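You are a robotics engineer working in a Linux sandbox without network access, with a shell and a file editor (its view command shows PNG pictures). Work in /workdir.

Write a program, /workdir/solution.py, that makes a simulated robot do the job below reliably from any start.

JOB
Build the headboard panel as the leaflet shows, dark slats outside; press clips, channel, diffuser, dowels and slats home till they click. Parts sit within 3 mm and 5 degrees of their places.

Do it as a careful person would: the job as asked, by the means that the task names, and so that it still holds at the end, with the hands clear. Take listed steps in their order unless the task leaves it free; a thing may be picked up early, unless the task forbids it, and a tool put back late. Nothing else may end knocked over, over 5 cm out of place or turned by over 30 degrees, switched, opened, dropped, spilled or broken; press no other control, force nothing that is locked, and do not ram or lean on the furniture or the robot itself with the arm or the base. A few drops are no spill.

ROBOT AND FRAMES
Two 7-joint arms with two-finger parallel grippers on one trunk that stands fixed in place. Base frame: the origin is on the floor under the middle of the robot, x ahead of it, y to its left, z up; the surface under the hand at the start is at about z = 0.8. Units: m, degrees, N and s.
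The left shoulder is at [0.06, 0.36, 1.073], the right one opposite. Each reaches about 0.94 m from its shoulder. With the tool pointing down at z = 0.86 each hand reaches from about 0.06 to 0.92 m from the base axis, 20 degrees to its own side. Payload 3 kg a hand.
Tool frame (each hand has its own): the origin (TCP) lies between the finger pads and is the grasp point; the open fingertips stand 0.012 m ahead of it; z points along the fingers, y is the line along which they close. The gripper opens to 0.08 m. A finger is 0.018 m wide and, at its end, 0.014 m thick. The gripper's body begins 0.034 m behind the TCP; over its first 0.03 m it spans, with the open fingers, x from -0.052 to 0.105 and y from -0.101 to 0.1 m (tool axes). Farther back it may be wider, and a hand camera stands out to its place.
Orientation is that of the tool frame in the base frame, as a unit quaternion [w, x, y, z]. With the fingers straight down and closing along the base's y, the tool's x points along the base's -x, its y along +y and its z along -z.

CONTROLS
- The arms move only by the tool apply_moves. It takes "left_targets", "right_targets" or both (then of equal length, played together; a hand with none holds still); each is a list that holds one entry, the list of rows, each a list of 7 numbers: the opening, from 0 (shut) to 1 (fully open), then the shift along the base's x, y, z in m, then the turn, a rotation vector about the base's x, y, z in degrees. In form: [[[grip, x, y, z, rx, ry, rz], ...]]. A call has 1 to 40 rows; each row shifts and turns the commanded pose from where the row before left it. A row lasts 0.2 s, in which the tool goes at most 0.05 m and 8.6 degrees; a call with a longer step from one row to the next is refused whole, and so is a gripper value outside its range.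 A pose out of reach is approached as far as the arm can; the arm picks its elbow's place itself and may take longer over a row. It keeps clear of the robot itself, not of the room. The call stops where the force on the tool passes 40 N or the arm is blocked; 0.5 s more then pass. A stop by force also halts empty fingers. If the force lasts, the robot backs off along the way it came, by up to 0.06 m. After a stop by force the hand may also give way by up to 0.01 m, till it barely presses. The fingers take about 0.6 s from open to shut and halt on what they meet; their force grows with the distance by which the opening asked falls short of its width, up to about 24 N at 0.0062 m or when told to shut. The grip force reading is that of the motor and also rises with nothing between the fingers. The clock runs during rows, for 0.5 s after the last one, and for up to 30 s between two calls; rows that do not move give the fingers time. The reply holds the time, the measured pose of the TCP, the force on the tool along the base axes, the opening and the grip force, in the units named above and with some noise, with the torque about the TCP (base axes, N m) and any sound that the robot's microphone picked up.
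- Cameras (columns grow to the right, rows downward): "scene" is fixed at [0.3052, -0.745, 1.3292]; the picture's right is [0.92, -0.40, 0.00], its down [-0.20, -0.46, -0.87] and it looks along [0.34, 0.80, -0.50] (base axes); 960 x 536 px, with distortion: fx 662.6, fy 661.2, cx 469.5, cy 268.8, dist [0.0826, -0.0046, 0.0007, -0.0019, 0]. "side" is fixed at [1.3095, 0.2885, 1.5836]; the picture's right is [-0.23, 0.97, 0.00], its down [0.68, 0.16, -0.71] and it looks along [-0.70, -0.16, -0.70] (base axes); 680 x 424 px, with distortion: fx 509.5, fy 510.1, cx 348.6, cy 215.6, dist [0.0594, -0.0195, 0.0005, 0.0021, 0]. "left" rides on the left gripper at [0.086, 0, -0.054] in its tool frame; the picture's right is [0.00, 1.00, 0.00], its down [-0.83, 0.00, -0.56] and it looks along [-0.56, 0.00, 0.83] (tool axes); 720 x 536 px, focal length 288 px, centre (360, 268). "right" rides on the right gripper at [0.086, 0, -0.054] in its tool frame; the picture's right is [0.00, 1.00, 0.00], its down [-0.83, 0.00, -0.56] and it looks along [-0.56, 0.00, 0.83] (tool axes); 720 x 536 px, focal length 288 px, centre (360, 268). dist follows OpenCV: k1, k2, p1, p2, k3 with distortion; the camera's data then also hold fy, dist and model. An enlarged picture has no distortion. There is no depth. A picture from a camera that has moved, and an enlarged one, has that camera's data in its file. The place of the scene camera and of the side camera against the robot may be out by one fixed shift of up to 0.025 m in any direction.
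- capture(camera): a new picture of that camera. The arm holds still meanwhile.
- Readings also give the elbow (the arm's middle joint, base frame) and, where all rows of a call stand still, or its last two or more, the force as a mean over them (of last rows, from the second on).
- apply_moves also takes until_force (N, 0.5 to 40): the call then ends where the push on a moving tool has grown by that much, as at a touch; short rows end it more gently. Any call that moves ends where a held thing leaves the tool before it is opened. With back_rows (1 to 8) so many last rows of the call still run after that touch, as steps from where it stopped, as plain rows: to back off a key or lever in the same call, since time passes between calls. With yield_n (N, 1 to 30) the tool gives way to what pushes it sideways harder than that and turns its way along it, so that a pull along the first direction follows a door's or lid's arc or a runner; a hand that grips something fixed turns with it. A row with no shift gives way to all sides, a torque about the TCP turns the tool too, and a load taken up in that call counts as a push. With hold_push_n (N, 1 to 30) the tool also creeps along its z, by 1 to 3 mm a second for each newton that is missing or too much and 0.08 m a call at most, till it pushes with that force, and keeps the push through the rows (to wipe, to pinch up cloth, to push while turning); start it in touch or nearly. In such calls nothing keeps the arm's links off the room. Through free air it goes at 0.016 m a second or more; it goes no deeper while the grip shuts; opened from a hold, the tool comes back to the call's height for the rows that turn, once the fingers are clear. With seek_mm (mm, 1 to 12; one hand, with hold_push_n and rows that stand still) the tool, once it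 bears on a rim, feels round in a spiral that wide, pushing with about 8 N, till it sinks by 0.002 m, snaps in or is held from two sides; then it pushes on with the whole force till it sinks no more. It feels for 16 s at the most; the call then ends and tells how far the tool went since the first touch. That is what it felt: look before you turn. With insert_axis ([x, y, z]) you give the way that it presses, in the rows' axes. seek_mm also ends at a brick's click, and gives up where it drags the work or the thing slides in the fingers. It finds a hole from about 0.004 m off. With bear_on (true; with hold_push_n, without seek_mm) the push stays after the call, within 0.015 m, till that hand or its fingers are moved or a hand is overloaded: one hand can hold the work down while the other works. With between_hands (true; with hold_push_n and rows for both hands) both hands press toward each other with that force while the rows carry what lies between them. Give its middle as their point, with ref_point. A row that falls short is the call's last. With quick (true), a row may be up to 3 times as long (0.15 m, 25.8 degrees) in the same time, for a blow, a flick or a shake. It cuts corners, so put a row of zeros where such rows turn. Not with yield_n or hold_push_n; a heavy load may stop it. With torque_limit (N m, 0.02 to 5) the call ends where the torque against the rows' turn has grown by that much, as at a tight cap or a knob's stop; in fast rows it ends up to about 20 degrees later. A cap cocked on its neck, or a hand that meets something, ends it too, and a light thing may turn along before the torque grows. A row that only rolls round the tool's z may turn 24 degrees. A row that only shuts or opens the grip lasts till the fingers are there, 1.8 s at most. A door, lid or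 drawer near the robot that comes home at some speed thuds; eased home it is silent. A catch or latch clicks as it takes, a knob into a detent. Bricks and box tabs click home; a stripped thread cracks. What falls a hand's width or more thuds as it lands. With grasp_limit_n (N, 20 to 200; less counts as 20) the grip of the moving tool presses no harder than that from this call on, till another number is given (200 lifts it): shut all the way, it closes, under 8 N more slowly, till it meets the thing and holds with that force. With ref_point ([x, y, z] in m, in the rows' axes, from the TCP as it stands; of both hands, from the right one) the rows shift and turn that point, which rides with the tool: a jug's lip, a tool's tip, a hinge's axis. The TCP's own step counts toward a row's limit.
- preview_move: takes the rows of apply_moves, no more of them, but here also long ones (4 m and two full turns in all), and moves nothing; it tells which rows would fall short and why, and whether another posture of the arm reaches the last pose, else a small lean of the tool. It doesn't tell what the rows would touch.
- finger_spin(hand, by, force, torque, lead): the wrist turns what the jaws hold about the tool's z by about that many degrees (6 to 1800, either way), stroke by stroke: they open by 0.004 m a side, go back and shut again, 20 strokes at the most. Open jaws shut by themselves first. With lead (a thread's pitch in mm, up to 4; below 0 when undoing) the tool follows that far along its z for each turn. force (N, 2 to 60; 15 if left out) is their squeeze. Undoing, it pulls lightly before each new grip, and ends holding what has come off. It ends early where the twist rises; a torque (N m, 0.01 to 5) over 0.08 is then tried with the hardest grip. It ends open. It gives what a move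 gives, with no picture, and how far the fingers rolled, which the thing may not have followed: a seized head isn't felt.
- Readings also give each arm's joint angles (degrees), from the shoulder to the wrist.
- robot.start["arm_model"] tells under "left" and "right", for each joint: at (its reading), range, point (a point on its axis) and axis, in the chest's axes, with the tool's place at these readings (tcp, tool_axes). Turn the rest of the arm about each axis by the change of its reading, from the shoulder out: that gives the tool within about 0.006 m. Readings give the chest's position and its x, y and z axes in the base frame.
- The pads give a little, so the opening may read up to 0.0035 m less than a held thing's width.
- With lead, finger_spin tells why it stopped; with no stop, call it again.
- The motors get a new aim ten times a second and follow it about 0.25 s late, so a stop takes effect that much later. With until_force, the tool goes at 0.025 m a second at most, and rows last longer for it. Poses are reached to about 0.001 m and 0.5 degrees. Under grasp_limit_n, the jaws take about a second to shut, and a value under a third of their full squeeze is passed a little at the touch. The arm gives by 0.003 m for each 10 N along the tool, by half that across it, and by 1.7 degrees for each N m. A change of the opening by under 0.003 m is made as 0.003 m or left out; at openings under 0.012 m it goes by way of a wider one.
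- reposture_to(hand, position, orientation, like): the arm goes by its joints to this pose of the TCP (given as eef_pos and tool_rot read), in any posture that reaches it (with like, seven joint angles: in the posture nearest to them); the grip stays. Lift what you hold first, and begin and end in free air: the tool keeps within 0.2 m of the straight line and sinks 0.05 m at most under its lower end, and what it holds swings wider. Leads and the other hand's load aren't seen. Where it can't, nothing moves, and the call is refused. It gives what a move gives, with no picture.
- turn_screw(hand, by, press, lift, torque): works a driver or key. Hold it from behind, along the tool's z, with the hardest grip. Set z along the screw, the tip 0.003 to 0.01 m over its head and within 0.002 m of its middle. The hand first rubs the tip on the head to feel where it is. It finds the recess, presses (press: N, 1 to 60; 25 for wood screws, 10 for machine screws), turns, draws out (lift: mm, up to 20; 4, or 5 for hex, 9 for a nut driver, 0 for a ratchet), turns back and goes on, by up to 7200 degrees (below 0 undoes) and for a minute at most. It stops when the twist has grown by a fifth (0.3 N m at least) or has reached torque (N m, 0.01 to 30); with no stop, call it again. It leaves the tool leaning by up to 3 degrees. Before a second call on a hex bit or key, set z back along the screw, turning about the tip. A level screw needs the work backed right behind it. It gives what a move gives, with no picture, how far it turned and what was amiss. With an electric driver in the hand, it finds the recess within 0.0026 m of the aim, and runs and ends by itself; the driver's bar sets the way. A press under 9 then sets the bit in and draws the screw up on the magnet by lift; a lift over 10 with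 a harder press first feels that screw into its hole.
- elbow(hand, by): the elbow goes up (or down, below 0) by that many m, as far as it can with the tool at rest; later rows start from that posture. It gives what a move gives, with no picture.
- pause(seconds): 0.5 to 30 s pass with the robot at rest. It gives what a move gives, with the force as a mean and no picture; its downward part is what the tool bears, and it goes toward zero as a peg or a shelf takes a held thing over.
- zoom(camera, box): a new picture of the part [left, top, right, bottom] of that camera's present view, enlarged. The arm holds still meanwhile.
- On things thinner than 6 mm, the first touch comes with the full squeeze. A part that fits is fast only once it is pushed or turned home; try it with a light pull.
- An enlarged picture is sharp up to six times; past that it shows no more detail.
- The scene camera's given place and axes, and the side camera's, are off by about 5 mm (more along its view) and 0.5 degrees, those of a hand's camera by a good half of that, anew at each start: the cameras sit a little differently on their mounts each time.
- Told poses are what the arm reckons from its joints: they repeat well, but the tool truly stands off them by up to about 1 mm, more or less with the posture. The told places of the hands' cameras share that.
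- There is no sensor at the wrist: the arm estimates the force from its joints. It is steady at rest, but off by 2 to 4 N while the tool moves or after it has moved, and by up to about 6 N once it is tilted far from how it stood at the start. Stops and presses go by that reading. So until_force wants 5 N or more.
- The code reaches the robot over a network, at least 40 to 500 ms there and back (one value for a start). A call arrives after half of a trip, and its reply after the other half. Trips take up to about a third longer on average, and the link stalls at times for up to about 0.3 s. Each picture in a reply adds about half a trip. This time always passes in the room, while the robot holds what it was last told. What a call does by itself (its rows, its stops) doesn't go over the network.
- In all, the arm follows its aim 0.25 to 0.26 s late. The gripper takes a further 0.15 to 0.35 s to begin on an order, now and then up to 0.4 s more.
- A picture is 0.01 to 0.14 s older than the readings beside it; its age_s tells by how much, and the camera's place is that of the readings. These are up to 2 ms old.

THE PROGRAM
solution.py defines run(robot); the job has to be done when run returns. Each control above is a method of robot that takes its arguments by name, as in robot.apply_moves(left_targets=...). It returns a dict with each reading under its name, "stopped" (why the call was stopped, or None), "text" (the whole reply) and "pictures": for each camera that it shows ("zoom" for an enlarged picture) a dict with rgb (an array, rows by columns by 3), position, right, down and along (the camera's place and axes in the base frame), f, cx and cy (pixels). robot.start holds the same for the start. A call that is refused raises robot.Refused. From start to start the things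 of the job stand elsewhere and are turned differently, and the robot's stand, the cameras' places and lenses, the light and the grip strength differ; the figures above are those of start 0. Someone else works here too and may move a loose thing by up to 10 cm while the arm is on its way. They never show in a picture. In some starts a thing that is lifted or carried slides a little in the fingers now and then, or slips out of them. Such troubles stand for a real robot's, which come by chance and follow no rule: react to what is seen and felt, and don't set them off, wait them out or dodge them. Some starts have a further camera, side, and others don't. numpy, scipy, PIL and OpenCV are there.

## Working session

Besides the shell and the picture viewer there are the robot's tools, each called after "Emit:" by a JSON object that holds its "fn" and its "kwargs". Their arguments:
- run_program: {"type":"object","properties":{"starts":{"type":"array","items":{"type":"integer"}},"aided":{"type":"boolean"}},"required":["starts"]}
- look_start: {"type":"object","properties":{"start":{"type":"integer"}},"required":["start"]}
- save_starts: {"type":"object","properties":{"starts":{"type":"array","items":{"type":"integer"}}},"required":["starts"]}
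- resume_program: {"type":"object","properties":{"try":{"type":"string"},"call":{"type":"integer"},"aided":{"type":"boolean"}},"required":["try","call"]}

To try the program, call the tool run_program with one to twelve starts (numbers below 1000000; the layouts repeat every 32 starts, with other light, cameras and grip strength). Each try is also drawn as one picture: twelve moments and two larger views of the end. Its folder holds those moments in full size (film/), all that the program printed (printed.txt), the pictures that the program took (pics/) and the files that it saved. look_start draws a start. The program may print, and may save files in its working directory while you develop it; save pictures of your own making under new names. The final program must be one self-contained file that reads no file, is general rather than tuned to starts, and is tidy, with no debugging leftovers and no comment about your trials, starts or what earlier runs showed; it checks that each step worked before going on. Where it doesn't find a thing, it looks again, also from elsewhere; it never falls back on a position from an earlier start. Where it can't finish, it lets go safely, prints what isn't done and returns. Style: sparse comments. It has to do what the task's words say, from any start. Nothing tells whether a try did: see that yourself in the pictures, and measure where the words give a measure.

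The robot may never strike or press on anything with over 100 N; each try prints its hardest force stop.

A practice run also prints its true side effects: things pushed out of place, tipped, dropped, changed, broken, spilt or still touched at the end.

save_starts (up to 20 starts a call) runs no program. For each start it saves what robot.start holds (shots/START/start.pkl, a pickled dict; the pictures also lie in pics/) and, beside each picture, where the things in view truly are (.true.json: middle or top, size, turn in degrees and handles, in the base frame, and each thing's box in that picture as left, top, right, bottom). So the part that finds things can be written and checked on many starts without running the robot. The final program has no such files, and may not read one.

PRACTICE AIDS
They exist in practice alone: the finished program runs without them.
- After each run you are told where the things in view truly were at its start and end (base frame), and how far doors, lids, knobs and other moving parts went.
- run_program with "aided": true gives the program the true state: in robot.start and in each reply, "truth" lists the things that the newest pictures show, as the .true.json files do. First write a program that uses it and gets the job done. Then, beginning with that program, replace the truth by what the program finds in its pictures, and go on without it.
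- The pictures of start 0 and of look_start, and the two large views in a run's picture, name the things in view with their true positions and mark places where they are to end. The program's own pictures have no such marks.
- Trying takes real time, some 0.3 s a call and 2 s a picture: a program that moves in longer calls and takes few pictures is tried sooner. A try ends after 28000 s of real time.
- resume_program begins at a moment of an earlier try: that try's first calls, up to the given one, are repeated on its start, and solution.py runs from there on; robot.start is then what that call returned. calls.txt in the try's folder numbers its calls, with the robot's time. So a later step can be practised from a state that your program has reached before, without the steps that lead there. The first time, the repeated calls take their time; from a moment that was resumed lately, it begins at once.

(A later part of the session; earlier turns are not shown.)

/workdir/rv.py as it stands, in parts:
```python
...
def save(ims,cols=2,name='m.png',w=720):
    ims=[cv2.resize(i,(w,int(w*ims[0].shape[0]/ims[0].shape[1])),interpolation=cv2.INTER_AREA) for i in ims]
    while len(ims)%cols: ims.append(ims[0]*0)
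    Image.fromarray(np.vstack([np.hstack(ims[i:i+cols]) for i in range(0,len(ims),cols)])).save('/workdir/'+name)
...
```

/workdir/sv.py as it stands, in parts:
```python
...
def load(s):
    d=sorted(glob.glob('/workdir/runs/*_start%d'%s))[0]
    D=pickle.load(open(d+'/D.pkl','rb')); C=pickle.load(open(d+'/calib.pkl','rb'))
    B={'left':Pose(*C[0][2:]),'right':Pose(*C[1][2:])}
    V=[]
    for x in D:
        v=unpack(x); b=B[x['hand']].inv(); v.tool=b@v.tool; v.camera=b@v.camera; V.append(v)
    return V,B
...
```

Emit:
{"fn": "run_program", "kwargs": {"starts": [16,17,18,19,20,21,22,23]}}

```text
start 16: the program ran to its end; ended at 2785 s after 1300 calls; force stops 1, the hardest at 40 N; side effects: hb dowel7 on the floor; picture: runs/033_start16/film.png
truly, at the start (base frame, m): oak edge rail middle [0.54, -0.345, 0.82], turned 0.0 degrees; oak edge rail middle [0.54, -0.4, 0.82], turned 0.0 degrees; yellow diode bar middle [0.575, -0.237, 0.813], turned -90.0 degrees; steel channel clip middle [0.401, -0.176, 0.817], turned 2.0 degrees; steel channel clip middle [0.409, -0.308, 0.817], turned 113.0 degrees; aluminium light channel middle [0.575, -0.185, 0.816], turned -90.0 degrees; opal diffuser middle [0.575, -0.289, 0.815], turned -90.0 degrees; slat dowel middle [0.419, 0.443, 0.805], turned -113.0 degrees; slat dowel middle [0.424, 0.331, 0.824], turned 72.0 degrees; slat dowel middle [0.453, 0.404, 0.814], turned 55.0 degrees; slat dowel middle [0.432, 0.475, 0.805], turned -9.0 degrees; slat dowel middle [0.373, 0.324, 0.805], turned 104.0 degrees; slat dowel middle [0.379, 0.093, 0.805], turned 179.0 degrees; slat dowel middle [0.377, 0.013, 0.805], turned 145.0 degrees; slat dowel middle [0.45, 0.198, 0.814], turned -1.0 degrees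; pale oak slat middle [0.566, 0.333, 0.818], turned 111.0 degrees
truly, at the end (base frame, m): oak edge rail middle [0.433, 0.001, 0.838], turned 90.0 degrees; oak edge rail middle [0.649, 0.0, 0.838], turned 90.0 degrees; yellow diode bar middle [0.54, 0.001, 0.837], turned -90.0 degrees; steel channel clip middle [0.486, 0.001, 0.835], turned -90.0 degrees; steel channel clip middle [0.596, 0.001, 0.835], turned 90.0 degrees; aluminium light channel middle [0.541, 0.001, 0.839], turned -90.0 degrees; opal diffuser middle [0.541, 0.001, 0.85], turned -90.0 degrees; slat dowel middle [0.481, 0.105, 0.83], turned 16.0 degrees; slat dowel middle [0.601, -0.051, 0.831], turned 58.0 degrees; slat dowel middle [0.602, 0.053, 0.831], turned -15.0 degrees; slat dowel middle [0.481, -0.051, 0.83], turned 2.0 degrees; slat dowel middle [0.481, -0.103, 0.83], turned -106.0 degrees; slat dowel middle [0.601, -0.103, 0.83], turned 17.0 degrees; slat dowel middle [0.241, 0.098, 0.005], turned 141.0 degrees; slat dowel middle [0.481, 0.053, 0.831], turned -15.0 degrees; pale oak slat middle [0.567, 0.333, 0.818], turned 111.0 degrees
Setback: the dowel is not where it was.
Setback: the dowel does not come along.
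Setback: the left arm was stopped: stopped in row 4 (left hand): the held thing left the tool; the commanded pose is now the measured one.
Setback: the grip on the dowel is not right.
Setback: the dowel is not where it was.
Setback: the dowel is not where it was.
Setback: the dowel is not where it was.
Setback: the dowel is not where it was.
Setback: the dowel is not where it was.
Setback: the dowel is not where it was.
Setback: the dowel is not where it was.
Setback: the dowel is not where it was.
Stopped, because the dowel is not where it was. Not fitted: 1 x dowel, 2 x pale slat, 2 x dark slat.

start 17: the program ran to its end; ended at 2147 s after 1055 calls; force stops 1, the hardest at 42 N; side effects: hb dowel8 on the floor; picture: runs/033_start17/film.png
truly, at the start (base frame, m): oak edge rail middle [0.69, -0.395, 0.82], turned 0.0 degrees; oak edge rail middle [0.651, -0.468, 0.82], turned -6.0 degrees; yellow diode bar middle [0.725, -0.287, 0.813], turned -90.0 degrees; steel channel clip middle [0.617, -0.24, 0.817], turned -140.0 degrees; steel channel clip middle [0.58, -0.283, 0.817], turned -104.0 degrees; aluminium light channel middle [0.755, -0.246, 0.816], turned -84.0 degrees; opal diffuser middle [0.725, -0.339, 0.815], turned -90.0 degrees; slat dowel middle [0.584, 0.437, 0.805], turned -150.0 degrees; slat dowel middle [0.608, 0.375, 0.814], turned 131.0 degrees; slat dowel middle [0.732, 0.403, 0.805], turned -93.0 degrees; slat dowel middle [0.628, 0.425, 0.805], turned 61.0 degrees; slat dowel middle [0.517, 0.171, 0.805], turned -122.0 degrees; slat dowel middle [0.527, 0.226, 0.805], turned -145.0 degrees; slat dowel middle [0.575, 0.145, 0.824], turned -90.0 degrees; slat dowel middle [0.52, 0.156, 0.805], turned -128.0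 degrees; pale oak slat middle [0.725, 0.335, 0.818], turned -90.0 degrees
truly, at the end (base frame, m): oak edge rail middle [0.583, -0.051, 0.838], turned 91.0 degrees; oak edge rail middle [0.798, -0.049, 0.838], turned 90.0 degrees; yellow diode bar middle [0.69, -0.05, 0.837], turned -90.0 degrees; steel channel clip middle [0.636, -0.05, 0.835], turned -90.0 degrees; steel channel clip middle [0.746, -0.05, 0.835], turned -90.0 degrees; aluminium light channel middle [0.691, -0.05, 0.839], turned -90.0 degrees; opal diffuser middle [0.691, -0.05, 0.85], turned -90.0 degrees; slat dowel middle [0.631, -0.154, 0.83], turned -2.0 degrees; slat dowel middle [0.751, -0.102, 0.83], turned -15.0 degrees; slat dowel middle [0.631, -0.102, 0.83], turned 135.0 degrees; slat dowel middle [0.751, -0.154, 0.83], turned 0.0 degrees; slat dowel middle [0.75, 0.054, 0.831], turned 105.0 degrees; slat dowel middle [0.631, 0.054, 0.83], turned 76.0 degrees; slat dowel middle [0.63, 0.002, 0.83], turned -88.0 degrees; slat dowel middle [0.145, -0.264, 0.005], turned -102.0 degrees; pale oak slat middle [0.725, 0.335, 0.818], turned -90.0 degrees
Setback: the dowel is not where it was.
Setback: the dowel is not where it was.
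Setback: the dowel is not where it was.
Setback: the dowel is not where it was.
Setback: the dowel is not where it was.
Setback: the dowel is not where it was.
Setback: the dowel is not where it was.
Setback: the dowel is not where it was.
Setback: the dowel is not where it was.
Setback: the dowel is not where it was.
Stopped, because the dowel is not where it was. Not fitted: 1 x dowel, 2 x pale slat, 2 x dark slat.

start 18: the program ran to its end; ended at 1723 s after 840 calls; force stops 0; side effects: none; picture: runs/033_start18/film.png
truly, at the start (base frame, m): oak edge rail middle [0.64, -0.345, 0.82], turned 0.0 degrees; oak edge rail middle [0.64, -0.4, 0.82], turned 0.0 degrees; yellow diode bar middle [0.675, -0.237, 0.813], turned -90.0 degrees; steel channel clip middle [0.491, -0.214, 0.817], turned -113.0 degrees; steel channel clip middle [0.521, -0.283, 0.817], turned -166.0 degrees; aluminium light channel middle [0.675, -0.185, 0.816], turned -90.0 degrees; opal diffuser middle [0.675, -0.289, 0.815], turned -90.0 degrees; slat dowel middle [0.492, 0.364, 0.814], turned 32.0 degrees; slat dowel middle [0.496, 0.468, 0.805], turned -69.0 degrees; slat dowel middle [0.56, 0.469, 0.805], turned 53.0 degrees; slat dowel middle [0.467, 0.34, 0.805], turned -10.0 degrees; slat dowel middle [0.557, 0.246, 0.814], turned -77.0 degrees; slat dowel middle [0.553, 0.181, 0.814], turned 5.0 degrees; slat dowel middle [0.478, 0.419, 0.809], turned 131.0 degrees; slat dowel middle [0.547, 0.285, 0.814], turned 0.0 degrees; pale oak slat middle [0.686, 0.479, 0.814], turned -131.0 degrees
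truly, at the end (base frame, m): oak edge rail middle [0.749, 0.001, 0.838], turned 90.0 degrees; oak edge rail middle [0.534, 0.0, 0.838], turned 90.0 degrees; yellow diode bar middle [0.641, 0.001, 0.837], turned -90.0 degrees; steel channel clip middle [0.586, 0.0, 0.835], turned -90.0 degrees; steel channel clip middle [0.696, 0.0, 0.835], turned -90.0 degrees; aluminium light channel middle [0.641, 0.0, 0.839], turned -90.0 degrees; opal diffuser middle [0.641, 0.0, 0.85], turned -90.0 degrees; slat dowel middle [0.581, 0.052, 0.83], turned -15.0 degrees; slat dowel middle [0.581, -0.104, 0.83], turned -3.0 degrees; slat dowel middle [0.581, -0.052, 0.83], turned 0.0 degrees; slat dowel middle [0.701, -0.052, 0.83], turned 165.0 degrees; slat dowel middle [0.701, -0.104, 0.83], turned -2.0 degrees; slat dowel middle [0.701, 0.052, 0.83], turned -15.0 degrees; slat dowel middle [0.581, 0.104, 0.83], turned -48.0 degrees; slat dowel middle [0.702, 0.104, 0.831], turned -12.0 degrees; pale oak slat middle [0.641, 0.052, 0.836], turned -90.0 degrees
The panel is assembled.

start 19: the program ran to its end; ended at 2167 s after 1183 calls; force stops 0; side effects: none; picture: runs/033_start19/film.png
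truly, at the start (base frame, m): oak edge rail middle [0.69, -0.295, 0.82], turned 0.0 degrees; oak edge rail middle [0.69, -0.35, 0.82], turned 0.0 degrees; yellow diode bar middle [0.725, -0.187, 0.813], turned -90.0 degrees; steel channel clip middle [0.586, -0.131, 0.817], turned -70.0 degrees; steel channel clip middle [0.531, -0.214, 0.813], turned -125.0 degrees; aluminium light channel middle [0.759, -0.132, 0.816], turned 97.0 degrees; opal diffuser middle [0.725, -0.239, 0.815], turned -90.0 degrees; slat dowel middle [0.821, 0.545, 0.805], turned -142.0 degrees; slat dowel middle [0.535, 0.355, 0.812], turned -168.0 degrees; slat dowel middle [0.671, 0.522, 0.805], turned -114.0 degrees; slat dowel middle [0.694, 0.477, 0.814], turned 60.0 degrees; slat dowel middle [0.553, 0.278, 0.814], turned -23.0 degrees; slat dowel middle [0.594, 0.21, 0.814], turned -1.0 degrees; slat dowel middle [0.606, 0.27, 0.814], turned -71.0 degrees; slat dowel middle [0.544, 0.24, 0.814], turned -54.0 degrees; pale oak slat middle [0.725, 0.435, 0.818], turned -90.0 degrees
truly, at the end (base frame, m): oak edge rail middle [0.799, 0.051, 0.838], turned 90.0 degrees; oak edge rail middle [0.583, 0.051, 0.838], turned 90.0 degrees; yellow diode bar middle [0.691, 0.05, 0.837], turned -90.0 degrees; steel channel clip middle [0.636, 0.05, 0.835], turned -90.0 degrees; steel channel clip middle [0.746, 0.05, 0.835], turned -90.0 degrees; aluminium light channel middle [0.691, 0.05, 0.839], turned 90.0 degrees; opal diffuser middle [0.691, 0.05, 0.85], turned -90.0 degrees; slat dowel middle [0.631, -0.002, 0.83], turned -19.0 degrees; slat dowel middle [0.751, -0.002, 0.83], turned -11.0 degrees; slat dowel middle [0.751, -0.054, 0.831], turned 1.0 degrees; slat dowel middle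 [0.631, -0.054, 0.83], turned -16.0 degrees; slat dowel middle [0.631, 0.154, 0.83], turned 15.0 degrees; slat dowel middle [0.751, 0.154, 0.83], turned 44.0 degrees; slat dowel middle [0.631, 0.102, 0.83], turned -15.0 degrees; slat dowel middle [0.751, 0.102, 0.83], turned 13.0 degrees; pale oak slat middle [0.691, 0.102, 0.836], turned -90.0 degrees
Setback: the left arm was stopped: stopped in row 5 (left hand): the held thing left the tool; the commanded pose is now the measured one.
Setback: the dark slat is not where it was.
Setback: the grip on the dark slat is not right.
The panel is assembled.

start 20: the program ran to its end; ended at 1761 s after 914 calls; force stops 0; side effects: none; picture: runs/033_start20/film.png
truly, at the start (base frame, m): oak edge rail middle [0.64, -0.295, 0.82], turned 0.0 degrees; oak edge rail middle [0.64, -0.35, 0.82], turned 0.0 degrees; yellow diode bar middle [0.675, -0.187, 0.813], turned -90.0 degrees; steel channel clip middle [0.519, -0.113, 0.817], turned 76.0 degrees; steel channel clip middle [0.517, -0.188, 0.817], turned 124.0 degrees; aluminium light channel middle [0.675, -0.135, 0.816], turned -90.0 degrees; opal diffuser middle [0.675, -0.239, 0.815], turned -90.0 degrees; slat dowel middle [0.593, 0.502, 0.805], turned -106.0 degrees; slat dowel middle [0.647, 0.474, 0.814], turned 28.0 degrees; slat dowel middle [0.685, 0.522, 0.805], turned 148.0 degrees; slat dowel middle [0.525, 0.347, 0.824], turned -90.0 degrees; slat dowel middle [0.476, 0.25, 0.805], turned -179.0 degrees; slat dowel middle [0.553, 0.227, 0.814], turned 36.0 degrees; slat dowel middle [0.478, 0.338, 0.805], turned -154.0 degrees; slat dowel middle [0.499, 0.016, 0.814], turned 113.0 degrees; pale oak slat middle [0.675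, 0.435, 0.818], turned -90.0 degrees
truly, at the end (base frame, m): oak edge rail middle [0.533, 0.051, 0.838], turned 90.0 degrees; oak edge rail middle [0.749, 0.051, 0.838], turned 90.0 degrees; yellow diode bar middle [0.641, 0.05, 0.837], turned -90.0 degrees; steel channel clip middle [0.586, 0.051, 0.835], turned 90.0 degrees; steel channel clip middle [0.696, 0.051, 0.835], turned 90.0 degrees; aluminium light channel middle [0.641, 0.051, 0.839], turned -90.0 degrees; opal diffuser middle [0.641, 0.051, 0.85], turned -90.0 degrees; slat dowel middle [0.581, 0.103, 0.83], turned -4.0 degrees; slat dowel middle [0.581, -0.001, 0.83], turned -15.0 degrees; slat dowel middle [0.581, -0.053, 0.83], turned 2.0 degrees; slat dowel middle [0.701, -0.053, 0.831], turned -93.0 degrees; slat dowel middle [0.581, 0.155, 0.83], turned -74.0 degrees; slat dowel middle [0.701, 0.103, 0.83], turned -34.0 degrees; slat dowel middle [0.701, -0.001, 0.83], turned 15.0 degrees; slat dowel middle [0.701, 0.155, 0.83], turned -16.0 degrees; pale oak slat middle [0.641, 0.103, 0.836], turned -90.0 degrees
The panel is assembled.

start 21: the program ran to its end; ended at 1697 s after 936 calls; force stops 0; side effects: none; picture: runs/033_start21/film.png
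truly, at the start (base frame, m): oak edge rail middle [0.54, -0.395, 0.82], turned 0.0 degrees; oak edge rail middle [0.54, -0.45, 0.82], turned 0.0 degrees; yellow diode bar middle [0.575, -0.287, 0.813], turned -90.0 degrees; steel channel clip middle [0.437, -0.249, 0.817], turned -171.0 degrees; steel channel clip middle [0.383, -0.313, 0.814], turned -8.0 degrees; aluminium light channel middle [0.575, -0.235, 0.816], turned -90.0 degrees; opal diffuser middle [0.575, -0.339, 0.815], turned -90.0 degrees; slat dowel middle [0.491, 0.322, 0.814], turned -63.0 degrees; slat dowel middle [0.388, 0.392, 0.805], turned 138.0 degrees; slat dowel middle [0.491, 0.425, 0.805], turned -17.0 degrees; slat dowel middle [0.619, 0.432, 0.805], turned -57.0 degrees; slat dowel middle [0.399, -0.087, 0.814], turned 50.0 degrees; slat dowel middle [0.461, 0.17, 0.814], turned -81.0 degrees; slat dowel middle [0.376, -0.009, 0.805], turned 155.0 degrees; slat dowel middle [0.398, 0.208, 0.814], turned 35.0 degrees; pale oak slat middle [0.661, 0.336, 0.818], turned 97.0 degrees
truly, at the end (base frame, m): oak edge rail middle [0.649, -0.05, 0.838], turned 90.0 degrees; oak edge rail middle [0.432, -0.05, 0.838], turned 90.0 degrees; yellow diode bar middle [0.54, -0.049, 0.837], turned -90.0 degrees; steel channel clip middle [0.596, -0.05, 0.835], turned -90.0 degrees; steel channel clip middle [0.486, -0.05, 0.835], turned -90.0 degrees; aluminium light channel middle [0.541, -0.05, 0.839], turned -90.0 degrees; opal diffuser middle [0.541, -0.05, 0.85], turned -90.0 degrees; slat dowel middle [0.481, -0.154, 0.83], turned 15.0 degrees; slat dowel middle [0.601, -0.154, 0.83], turned 45.0 degrees; slat dowel middle [0.481, 0.002, 0.83], turned -1.0 degrees; slat dowel middle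 [0.481, -0.102, 0.83], turned 1.0 degrees; slat dowel middle [0.601, -0.102, 0.83], turned -14.0 degrees; slat dowel middle [0.481, 0.054, 0.83], turned 15.0 degrees; slat dowel middle [0.601, 0.002, 0.831], turned -1.0 degrees; slat dowel middle [0.601, 0.054, 0.83], turned 0.0 degrees; pale oak slat middle [0.541, 0.002, 0.836], turned 90.0 degrees
Setback: the grip on the clip is not right.
The panel is assembled.

start 22: the program ran to its end; ended at 2266 s after 1134 calls; force stops 0; side effects: hb dowel7 on the floor; picture: runs/033_start22/film.png
truly, at the start (base frame, m): oak edge rail middle [0.64, -0.395, 0.82], turned 0.0 degrees; oak edge rail middle [0.685, -0.457, 0.82], turned 7.0 degrees; yellow diode bar middle [0.675, -0.287, 0.813], turned -90.0 degrees; steel channel clip middle [0.507, -0.203, 0.817], turned 155.0 degrees; steel channel clip middle [0.483, -0.345, 0.814], turned 63.0 degrees; aluminium light channel middle [0.675, -0.235, 0.816], turned -90.0 degrees; opal diffuser middle [0.641, -0.327, 0.815], turned 92.0 degrees; slat dowel middle [0.77, 0.418, 0.805], turned -9.0 degrees; slat dowel middle [0.726, 0.402, 0.805], turned -150.0 degrees; slat dowel middle [0.726, 0.449, 0.805], turned 64.0 degrees; slat dowel middle [0.595, 0.439, 0.805], turned 97.0 degrees; slat dowel middle [0.496, 0.163, 0.814], turned -109.0 degrees; slat dowel middle [0.556, 0.231, 0.814], turned -33.0 degrees; slat dowel middle [0.486, -0.07, 0.812], turned -152.0 degrees; slat dowel middle [0.495, -0.024, 0.814], turned -87.0 degrees; pale oak slat middle [0.675, 0.335, 0.818], turned -90.0 degrees
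truly, at the end (base frame, m): oak edge rail middle [0.749, -0.042, 0.838], turned 90.0 degrees; oak edge rail middle [0.533, -0.04, 0.838], turned 90.0 degrees; yellow diode bar middle [0.64, -0.041, 0.837], turned -90.0 degrees; steel channel clip middle [0.696, -0.042, 0.835], turned 90.0 degrees; steel channel clip middle [0.586, -0.041, 0.835], turned 90.0 degrees; aluminium light channel middle [0.641, -0.041, 0.839], turned -90.0 degrees; opal diffuser middle [0.641, -0.041, 0.85], turned 90.0 degrees; slat dowel middle [0.582, 0.063, 0.83], turned 1.0 degrees; slat dowel middle [0.582, 0.011, 0.83], turned 0.0 degrees; slat dowel middle [0.581, -0.093, 0.83], turned -2.0 degrees; slat dowel middle [0.701, -0.094, 0.83], turned -1.0 degrees; slat dowel middle [0.581, -0.145, 0.83], turned 15.0 degrees; slat dowel middle [0.702, 0.01, 0.83], turned -15.0 degrees; slat dowel middle [0.726, -0.639, 0.005], turned -148.0 degrees; slat dowel middle [0.701, -0.146, 0.831], turned 15.0 degrees; pale oak slat middle [0.678, 0.343, 0.818], turned -90.0 degrees
Setback: the dowel is not where it was.
Setback: the dowel is not where it was.
Setback: the grip on the dowel is not right.
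Setback: the dowel is not where it was.
Setback: the dowel is not where it was.
Setback: the dowel is not where it was.
Setback: the dowel is not where it was.
Setback: the dowel is not where it was.
Setback: the dowel is not where it was.
Setback: no dowel is found that can be gripped.
Stopped, because no dowel is found that can be gripped. Not fitted: 1 x dowel, 2 x pale slat, 2 x dark slat.

start 23: the program ran to its end; ended at 1898 s after 1044 calls; force stops 0; side effects: none; picture: runs/033_start23/film.png
truly, at the start (base frame, m): oak edge rail middle [0.64, -0.345, 0.82], turned 0.0 degrees; oak edge rail middle [0.596, -0.452, 0.811], turned -1.0 degrees; yellow diode bar middle [0.671, -0.221, 0.813], turned -91.0 degrees; steel channel clip middle [0.571, -0.151, 0.817], turned -33.0 degrees; steel channel clip middle [0.515, -0.228, 0.817], turned -14.0 degrees; aluminium light channel middle [0.675, -0.185, 0.816], turned -90.0 degrees; opal diffuser middle [0.669, -0.275, 0.815], turned -85.0 degrees; slat dowel middle [0.535, 0.476, 0.805], turned 114.0 degrees; slat dowel middle [0.585, 0.453, 0.805], turned -83.0 degrees; slat dowel middle [0.506, 0.357, 0.814], turned 6.0 degrees; slat dowel middle [0.499, 0.3, 0.814], turned -32.0 degrees; slat dowel middle [0.497, 0.227, 0.814], turned -121.0 degrees; slat dowel middle [0.568, 0.153, 0.814], turned -6.0 degrees; slat dowel middle [0.475, 0.155, 0.805], turned -43.0 degrees; slat dowel middle [0.56, 0.188, 0.814], turned -70.0 degrees; pale oak slat middle [0.741, 0.44, 0.817], turned -69.0 degrees
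truly, at the end (base frame, m): oak edge rail middle [0.749, 0.001, 0.838], turned 90.0 degrees; oak edge rail middle [0.534, 0.0, 0.838], turned 90.0 degrees; yellow diode bar middle [0.64, 0.001, 0.837], turned -91.0 degrees; steel channel clip middle [0.586, 0.001, 0.835], turned -90.0 degrees; steel channel clip middle [0.696, 0.001, 0.835], turned -90.0 degrees; aluminium light channel middle [0.641, 0.001, 0.839], turned 90.0 degrees; opal diffuser middle [0.641, 0.001, 0.85], turned -90.0 degrees; slat dowel middle [0.581, -0.103, 0.83], turned 2.0 degrees; slat dowel middle [0.581, 0.105, 0.83], turned -75.0 degrees; slat dowel middle [0.701, 0.053, 0.83], turned -42.0 degrees; slat dowel middle [0.701, -0.051, 0.83], turned -15.0 degrees; slat dowel middle [0.581, -0.051, 0.83], turned 15.0 degrees; slat dowel middle [0.581, 0.053, 0.83], turned -15.0 degrees; slat dowel middle [0.701, 0.105, 0.83], turned -14.0 degrees; slat dowel middle [0.701, -0.103, 0.83], turned 15.0 degrees; pale oak slat middle [0.641, 0.053, 0.836], turned -90.0 degrees
Setback: the rail is not where it was.
The panel is assembled.
```

```bash
cd /workdir
ls runs/033_start16 runs/033_start16/film; head -5 runs/033_start16/calls.txt; ls runs/033_start16/pics | wc -l; ls runs/033_start16/pics | head
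```

```text
runs/033_start16:
calls.txt
film
film.png
pics
printed.txt
solution.py

runs/033_start16/film:
00_0s.png
01_51s.png
02_118s.png
03_233s.png
04_452s.png
05_699s.png
06_955s.png
07_1177s.png
08_1607s.png
09_1989s.png
10_2578s.png
11_2785s.png
1 2.7 s apply_moves
2 5.6 s apply_moves
3 9.0 s apply_moves
4 9.3 s capture
5 11.4 s apply_moves
680
000_left.json
000_left.png
000_right.json
000_right.png
000_scene.json
000_scene.png
000_side.json
000_side.png
005_right.json
005_right.png
```

View /workdir/runs/033_start17/film.png

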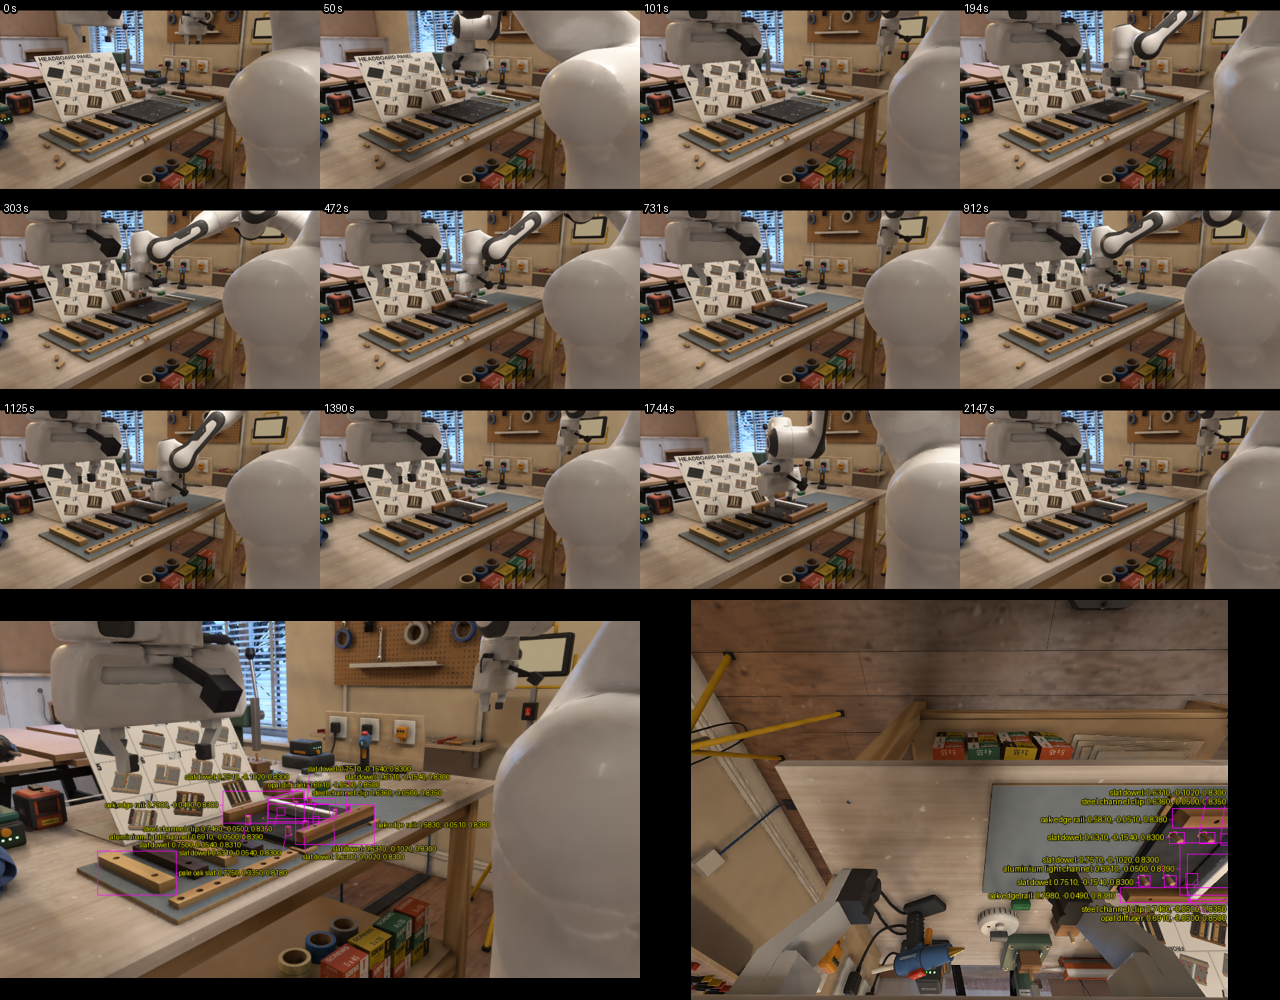

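```bash
cd /workdir; cat runs/033_start17/pics/005_right.json | head -c 900; echo; grep -v 'apply_moves$\|capture$\|zoom$\|reposture_to$\|pause$' runs/033_start17/calls.txt | head; cat > pl.py <<'EOF'
import json,glob,sys,os
import numpy as np
def plist(run):
    d=sorted(glob.glob('/workdir/runs/*'+run))[-1]
    calls=[l.split() for l in open(d+'/calls.txt')]
    shots=[c for c in calls if c[3] in('capture','zoom')]
    fs=sorted((f for f in glob.glob(d+'/pics/*.png') if not os.path.basename(f).startswith('000_')),key=lambda f:int(os.path.basename(f).split('_')[0]))
    return [(int(c[0]),float(c[1]),f,json.load(open(f[:-3]+'json'))) for c,f in zip(shots,fs)]
if __name__=='__main__':
    b=np.array([float(x) for x in sys.argv[2].split(',')])
    for c,t,f,j in plist(sys.argv[1]):
        if int(sys.argv[3])<=c<=int(sys.argv[4]):
            p=np.array(j['position']); a=np.array(j['along'])
            dd=(np.array([360,268])-0.5-[j['cx'],j['cy']])/j['f']; r=a+dd[0]*np.array(j['right'])+dd[1]*np.array(j['down'])
            hit=p+r*(0.81-p[2])/r[2]
            print(c,t,os.path.basename(f),np.round((p-b)*1e3),'f%.0f'%j['f'],'hit',np.round((hit-b)[:2]*1e3))
EOF
python3 pl.py 033_start17 .69,-.05,.827 230 760
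```

```text
{"position": [0.3925, -0.0605, 1.1541], "right": [-0.0002, 1.0, -0.0008], "down": [0.8271, 0.0007, 0.562], "along": [0.562, -0.0006, -0.8271], "f": 288.1, "cx": 360.0, "cy": 268.0, "age_s": 0.078}
236 442.8 274_right.png [-87. -41. 131.] f288 hit [ 13. -41.]
239 448.0 278_zoom.png [ -37. -335.  201.] f483 hit [  16. -275.]
241 450.3 280_zoom.png [ -68. -290.  111.] f384 hit [   1. -286.]
252 469.7 291_right.png [-102.  -41.  113.] f288 hit [-14. -41.]
269 494.0 309_right.png [-87. -40. 132.] f288 hit [ 13. -40.]
275 504.2 316_right.png [-86. -41. 132.] f288 hit [ 14. -40.]
278 514.3 319_zoom.png [-256.  239.  146.] f1226 hit [-174.  221.]
280 516.5 321_zoom.png [-243.  292.  111.] f1173 hit [-175.  222.]
289 539.1 331_zoom.png [ -1. -91.  59.] f1132 hit [   6. -408.]
294 549.9 336_zoom.png [  0. 152.  90.] f1192 hit [  -30. -2598.]
304 573.0 347_left.png [-26.  64. 126.] f288 hit [70. 64.]
305 573.3 348_zoom.png [-26.  64. 126.] f1072 hit [149.  61.]
322 600.1 366_left.png [-26.  65. 131.] f288 hit [74. 64.]
330 613.6 374_left.png [-25.  65. 131.] f288 hit [75. 65.]
333 624.1 378_zoom.png [-144.  467.  146.] f1286 hit [-67. 475.]
335 626.2 380_zoom.png [-149.  521.  111.] f1228 hit [-69. 477.]
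344 649.0 389_zoom.png [  0. 139.  58.] f1166 hit [  4. 528.]
348 658.7 394_zoom.png [  -2. -101.   90.] f1122 hit [   291. -26041.]
358 681.6 404_right.png [-27. -64. 127.] f288 hit [ 71. -64.]
359 681.8 405_zoom.png [-27. -64. 127.] f1005 hit [168. -60.]
373 707.4 420_right.png [-26. -65. 132.] f288 hit [ 73. -64.]
381 721.4 428_right.png [-26. -66. 131.] f288 hit [ 75. -66.]
385 734.4 433_zoom.png [-253.  212.  147.] f1286 hit [-175.  207.]
387 736.6 435_zoom.png [-248.  266.  112.] f1236 hit [-177.  209.]
395 751.3 443_right.png [-171.  -21.  255.] f288 hit [ 14. -24.]
397 753.9 445_right.png [-27. -20. 255.] f288 hit [158. -23.]
399 756.7 447_right.png [ -25. -220.  254.] f288 hit [ 159. -222.]
401 759.4 449_right.png [-169. -221.  254.] f288 hit [  15. -224.]
403 762.2 451_right.png [-168. -421.  255.] f288 hit [  17. -424.]
405 764.8 453_right.png [ -23. -420.  254.] f288 hit [ 161. -422.]
409 773.3 458_left.png [-169.   21.  252.] f288 hit [13. 20.]
411 775.7 460_left.png [-44.  32. 252.] f288 hit [137.  31.]
413 778.5 462_left.png [-24. 220. 252.] f288 hit [158. 219.]
415 781.0 464_left.png [-169.  221.  252.] f288 hit [ 13. 219.]
417 783.7 466_left.png [-168.  420.  252.] f288 hit [ 13. 419.]
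419 786.3 468_left.png [-23. 420. 252.] f288 hit [158. 419.]
422 822.2 472_zoom.png [-161.  413.  144.] f1217 hit [-80. 423.]
424 824.4 474_zoom.png [-154.  359.  109.] f1170 hit [-82. 423.]
434 847.0 484_zoom.png [  0. 139.  59.] f1167 hit [  4. 557.]
438 856.7 488_zoom.png [  -1. -102.   90.] f1131 hit [   214. -15163.]
454 884.9 505_right.png [-27. -13. 127.] f288 hit [ 71. -13.]
455 885.2 506_zoom.png [-27. -13. 127.] f1007 hit [168.  -8.]
472 911.9 523_right.png [-26. -13. 132.] f288 hit [ 75. -13.]
481 927.3 533_right.png [-27. -14. 132.] f288 hit [ 73. -13.]
485 939.5 537_zoom.png [-179.  524.  147.] f1284 hit [-110.  489.]
487 941.7 539_zoom.png [-155.  572.  111.] f1231 hit [-111.  492.]
496 964.5 549_zoom.png [ -1. 140.  58.] f1166 hit [  1. 524.]
500 974.3 553_zoom.png [  -2. -101.   91.] f1126 hit [   302. -29917.]
510 996.7 563_right.png [-146.  -66.  127.] f288 hit [-48. -66.]
511 997.0 564_zoom.png [-146.  -66.  127.] f1005 hit [ 49. -61.]
523 1020.5 577_right.png [-146.  -66.  131.] f288 hit [-45. -65.]
532 1036.1 586_right.png [-146.  -65.  132.] f288 hit [-45. -65.]
536 1047.4 590_zoom.png [-29. 415. 146.] f1283 hit [ 38. 452.]
538 1049.5 592_zoom.png [-56. 462. 111.] f1232 hit [ 34. 452.]
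549 1073.8 604_zoom.png [  1. 140.  58.] f1167 hit [  5. 540.]
553 1083.4 608_zoom.png [  -1. -101.   89.] f1128 hit [   173. -10816.]
565 1108.3 620_right.png [-144.  -14.  129.] f288 hit [-51. -13.]
566 1108.5 621_zoom.png [-144.  -14.  129.] f1006 hit [43. -8.]
583 1135.2 639_right.png [-146.  -13.  132.] f288 hit [-45. -13.]
591 1149.1 647_right.png [-147.  -14.  131.] f288 hit [-45. -14.]
595 1160.0 651_zoom.png [-176.  236.  145.] f1293 hit [-108.  189.]
597 1162.2 653_zoom.png [-202.  188.  111.] f1112 hit [-105.  195.]
606 1178.3 662_left.png [-146.   13.  127.] f288 hit [-49.  13.]
607 1178.6 663_zoom.png [-146.   13.  127.] f1082 hit [28. 11.]
625 1208.0 682_left.png [-146.   11.  131.] f288 hit [-44.  12.]
634 1223.4 691_left.png [-146.   12.  130.] f288 hit [-46.  12.]
637 1230.2 694_zoom.png [-226.  316.  146.] f1351 hit [-166.  276.]
639 1232.3 696_zoom.png [-252.  268.  111.] f1278 hit [-169.  274.]
654 1269.1 712_zoom.png [-98. 150. 146.] f933 hit [-22.  96.]
656 1271.4 714_zoom.png [-128.  105.  110.] f886 hit [-16. 103.]
665 1290.5 723_zoom.png [  0. 139.  58.] f1162 hit [  4. 534.]
669 1300.1 727_zoom.png [  -2. -101.   90.] f1126 hit [   138. -12251.]
685 1328.4 744_right.png [-145.   62.  128.] f288 hit [-50.  63.]
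686 1328.7 745_zoom.png [-145.   62.  128.] f1002 hit [45. 68.]
698 1351.2 757_right.png [-147.   62.  131.] f288 hit [-46.  61.]
706 1365.1 765_right.png [-146.   63.  132.] f288 hit [-46.  63.]
709 1378.6 768_zoom.png [-191. -157.  147.] f1339 hit [-117.  -97.]
711 1380.7 770_zoom.png [-218. -110.  113.] f1159 hit [-108. -105.]
719 1395.9 779_right.png [-172.  -20.  254.] f288 hit [ 13. -22.]
721 1398.5 781_right.png [-27. -20. 254.] f288 hit [159. -21.]
723 1401.2 783_right.png [ -26. -220.  254.] f288 hit [ 160. -221.]
725 1403.8 785_right.png [-171. -221.  254.] f288 hit [  15. -222.]
727 1406.5 787_right.png [-170. -421.  254.] f288 hit [  16. -422.]
729 1409.0 789_right.png [ -25. -420.  254.] f288 hit [ 161. -421.]
733 1418.0 793_left.png [-171.   21.  252.] f288 hit [12. 20.]
735 1420.4 795_left.png [-46.  33. 252.] f288 hit [137.  32.]
737 1423.1 797_left.png [-26. 221. 252.] f288 hit [156. 220.]
739 1425.7 799_left.png [-172.  220.  252.] f288 hit [ 10. 219.]
741 1428.4 801_left.png [-172.  420.  252.] f288 hit [ 10. 419.]
743 1431.0 803_left.png [-27. 421. 252.] f288 hit [155. 420.]
746 1467.5 807_zoom.png [-189.  149.  145.] f1376 hit [-120.  102.]
748 1469.6 809_zoom.png [-217.  102.  110.] f1206 hit [-115.  107.]
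756 1484.5 817_right.png [-171.  -21.  255.] f288 hit [ 16. -22.]
758 1487.0 819_right.png [-26. -21. 255.] f288 hit [159. -22.]
760 1489.8 821_right.png [ -26. -221.  256.] f288 hit [ 160. -222.]
```

```bash
cd /workdir; cat > pm.py <<'EOF'
import sys,cv2,numpy as np
from PIL import Image
from pl import plist
run=sys.argv[1]; cols=int(sys.argv[2]); want=[int(x) for x in sys.argv[3:]]
P={c:(t,f) for c,t,f,j in plist(run)}
w=1500//cols
ims=[]
for c in want:
    im=cv2.resize(np.array(Image.open(P[c][1]).convert('RGB')),(w,w*536//720),interpolation=cv2.INTER_AREA)
    cv2.putText(im,'%d t%.0f'%(c,P[c][0]),(5,18),0,.55,(255,255,0),2); ims.append(im)
while len(ims)%cols: ims.append(ims[0]*0)
Image.fromarray(np.vstack([np.hstack(ims[i:i+cols]) for i in range(0,len(ims),cols)])).save('m.png')
EOF
python3 pm.py 033_start17 3 278 280 385 387 415 637 639 654 739
```

```text
(no output)
```

View /workdir/m.png

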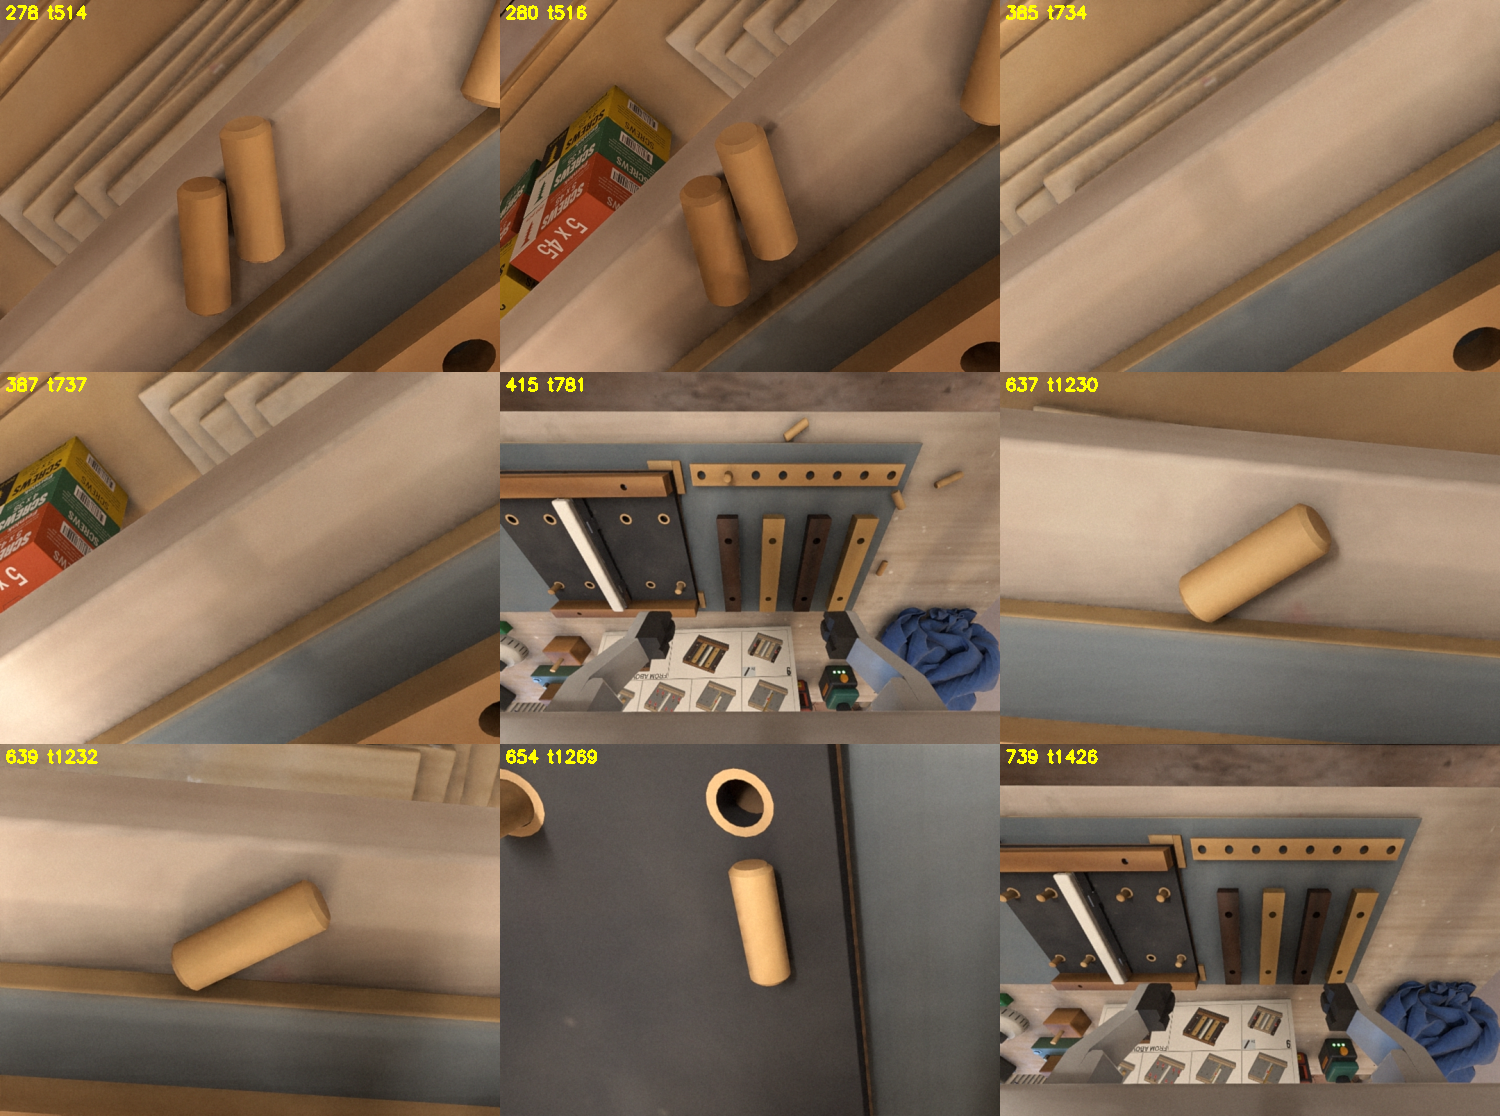

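```bash
cd /workdir; sed -n 278,296p runs/033_start17/calls.txt; python3 pl.py 033_start16 .54,0,.827 250 1000 | awk '{print}' | grep -v 'f288' | cut -c1-100; python3 pm.py 033_start17 3 289 294 304
```

```text
278 514.3 s zoom
279 516.3 s apply_moves
280 516.5 s zoom
281 518.9 s apply_moves
282 524.4 s apply_moves
283 526.3 s apply_moves
284 528.2 s apply_moves
285 530.1 s apply_moves
286 533.0 s apply_moves
287 537.3 s reposture_to
288 539.0 s apply_moves
289 539.1 s zoom
290 542.7 s apply_moves
291 544.0 s apply_moves
292 547.9 s reposture_to
293 549.7 s apply_moves
294 549.9 s zoom
295 552.3 s apply_moves
296 554.4 s apply_moves
282 524.3 324_zoom.png [-247.  351.  147.] f1239 hit [-172.  325.]
284 526.6 326_zoom.png [-265.  300.  112.] f1184 hit [-174.  327.]
294 551.3 337_zoom.png [ -1. 115.  60.] f1103 hit [-14. 458.]
298 561.2 341_zoom.png [   2. -126.   90.] f1094 hit [   232. -12993.]
315 591.7 359_zoom.png [-144.  -64.  127.] f957 hit [ 57. -60.]
345 652.4 391_zoom.png [-144.  553.  146.] f1233 hit [-104.  479.]
347 654.7 393_zoom.png [-94. 576. 111.] f1188 hit [-105.  479.]
363 686.3 410_zoom.png [ -1. 115.  58.] f1108 hit [-14. 437.]
367 696.3 414_zoom.png [   2. -126.   89.] f1094 hit [   269. -16903.]
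378 720.9 426_zoom.png [-144.  -12.  128.] f963 hit [57. -7.]
408 778.9 458_zoom.png [-147.  244.  146.] f1485 hit [-89. 198.]
410 781.2 460_zoom.png [-177.  198.  112.] f1364 hit [-87. 202.]
424 821.0 475_zoom.png [-92. 159. 147.] f893 hit [-30.  82.]
426 823.5 477_zoom.png [-46. 189. 112.] f845 hit [-41.  71.]
435 846.8 486_zoom.png [ -0. 114.  60.] f1099 hit [-14. 465.]
439 856.7 490_zoom.png [   1. -126.   90.] f1090 hit [   153. -17564.]
452 883.5 504_zoom.png [-145.   12.  128.] f966 hit [55. 17.]
473 925.0 526_zoom.png [-174.  397.  147.] f1445 hit [-125.  443.]
475 927.4 528_zoom.png [-132.  362.  111.] f1335 hit [-126.  442.]
490 971.6 544_zoom.png [-76. 321. 146.] f971 hit [-29. 391.]
492 974.0 546_zoom.png [-31. 291. 111.] f923 hit [-34. 393.]
501 997.0 555_zoom.png [ -0. 114.  58.] f1094 hit [-12. 432.]
505 1007.0 560_zoom.png [   2. -127.   89.] f1091 hit [   198. -16723.]
516 1031.8 571_zoom.png [-145.   64.  128.] f968 hit [56. 69.]
546 1092.1 602_zoom.png [-108.  138.  147.] f1524 hit [-160.   89.]
548 1094.4 604_zoom.png [-79.  92. 111.] f1425 hit [-159.   90.]
563 1137.1 620_zoom.png [-61. 158. 146.] f890 hit [-0. 82.]
565 1139.4 622_zoom.png [-16. 188. 111.] f840 hit [-10.  71.]
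575 1162.9 632_zoom.png [ -1. 115.  60.] f1096 hit [-14. 448.]
579 1173.0 636_zoom.png [   2. -126.   89.] f1089 hit [   217. -14626.]
590 1197.8 648_zoom.png [-24. -64. 128.] f964 hit [176. -60.]
619 1250.1 678_zoom.png [-169.  414.  147.] f1443 hit [-110.  474.]
621 1252.5 680_zoom.png [-202.  456.  112.] f1219 hit [-105.  470.]
656 1339.4 716_zoom.png [-179.  294.  147.] f1258 hit [-108.  344.]
658 1341.7 718_zoom.png [-204.  342.  111.] f1060 hit [-101.  336.]
700 1448.9 762_zoom.png [-171.  379.  147.] f1218 hit [-110.  328.]
702 1451.2 764_zoom.png [-204.  336.  112.] f1042 hit [-102.  334.]
757 1546.8 820_zoom.png [-187.  337.  147.] f1230 hit [-103.  335.]
759 1549.2 822_zoom.png [-178.  390.  111.] f1044 hit [-102.  324.]
807 1658.6 871_zoom.png [-187.  307.  147.] f1297 hit [-108.  343.]
809 1660.9 873_zoom.png [-205.  358.  112.] f1119 hit [-100.  335.]
819 1679.7 883_zoom.png [-28. -11. 127.] f985 hit [164.   0.]
846 1727.8 911_zoom.png [-161.  410.  148.] f1297 hit [-88. 406.]
848 1730.1 913_zoom.png [-160.  356.  112.] f1213 hit [-88. 410.]
862 1767.1 927_zoom.png [-104.  324.  146.] f968 hit [-58. 392.]
864 1769.5 929_zoom.png [-59. 293. 111.] f924 hit [-63. 394.]
875 1798.3 941_zoom.png [ -1. 114.  60.] f1095 hit [-15. 449.]
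879 1808.2 945_zoom.png [   0. -127.   89.] f1091 hit [    73. -11948.]
890 1832.9 956_zoom.png [-24.  12. 127.] f963 hit [177.  16.]
915 1882.1 982_zoom.png [-220.   69.  147.] f1396 hit [-166.   17.]
917 1884.5 984_zoom.png [-257.   30.  112.] f1317 hit [-167.   18.]
958 1988.8 1026_zoom.png [-185.   63.  148.] f1401 hit [-121.  118.]
960 1991.2 1028_zoom.png [-218.  106.  113.] f1236 hit [-114.  114.]
995 2079.8 1063_zoom.png [-191. -150.  148.] f1323 hit [-118. -103.]
997 2082.2 1065_zoom.png [-217. -102.  113.] f1138 hit [-110. -110.]
```

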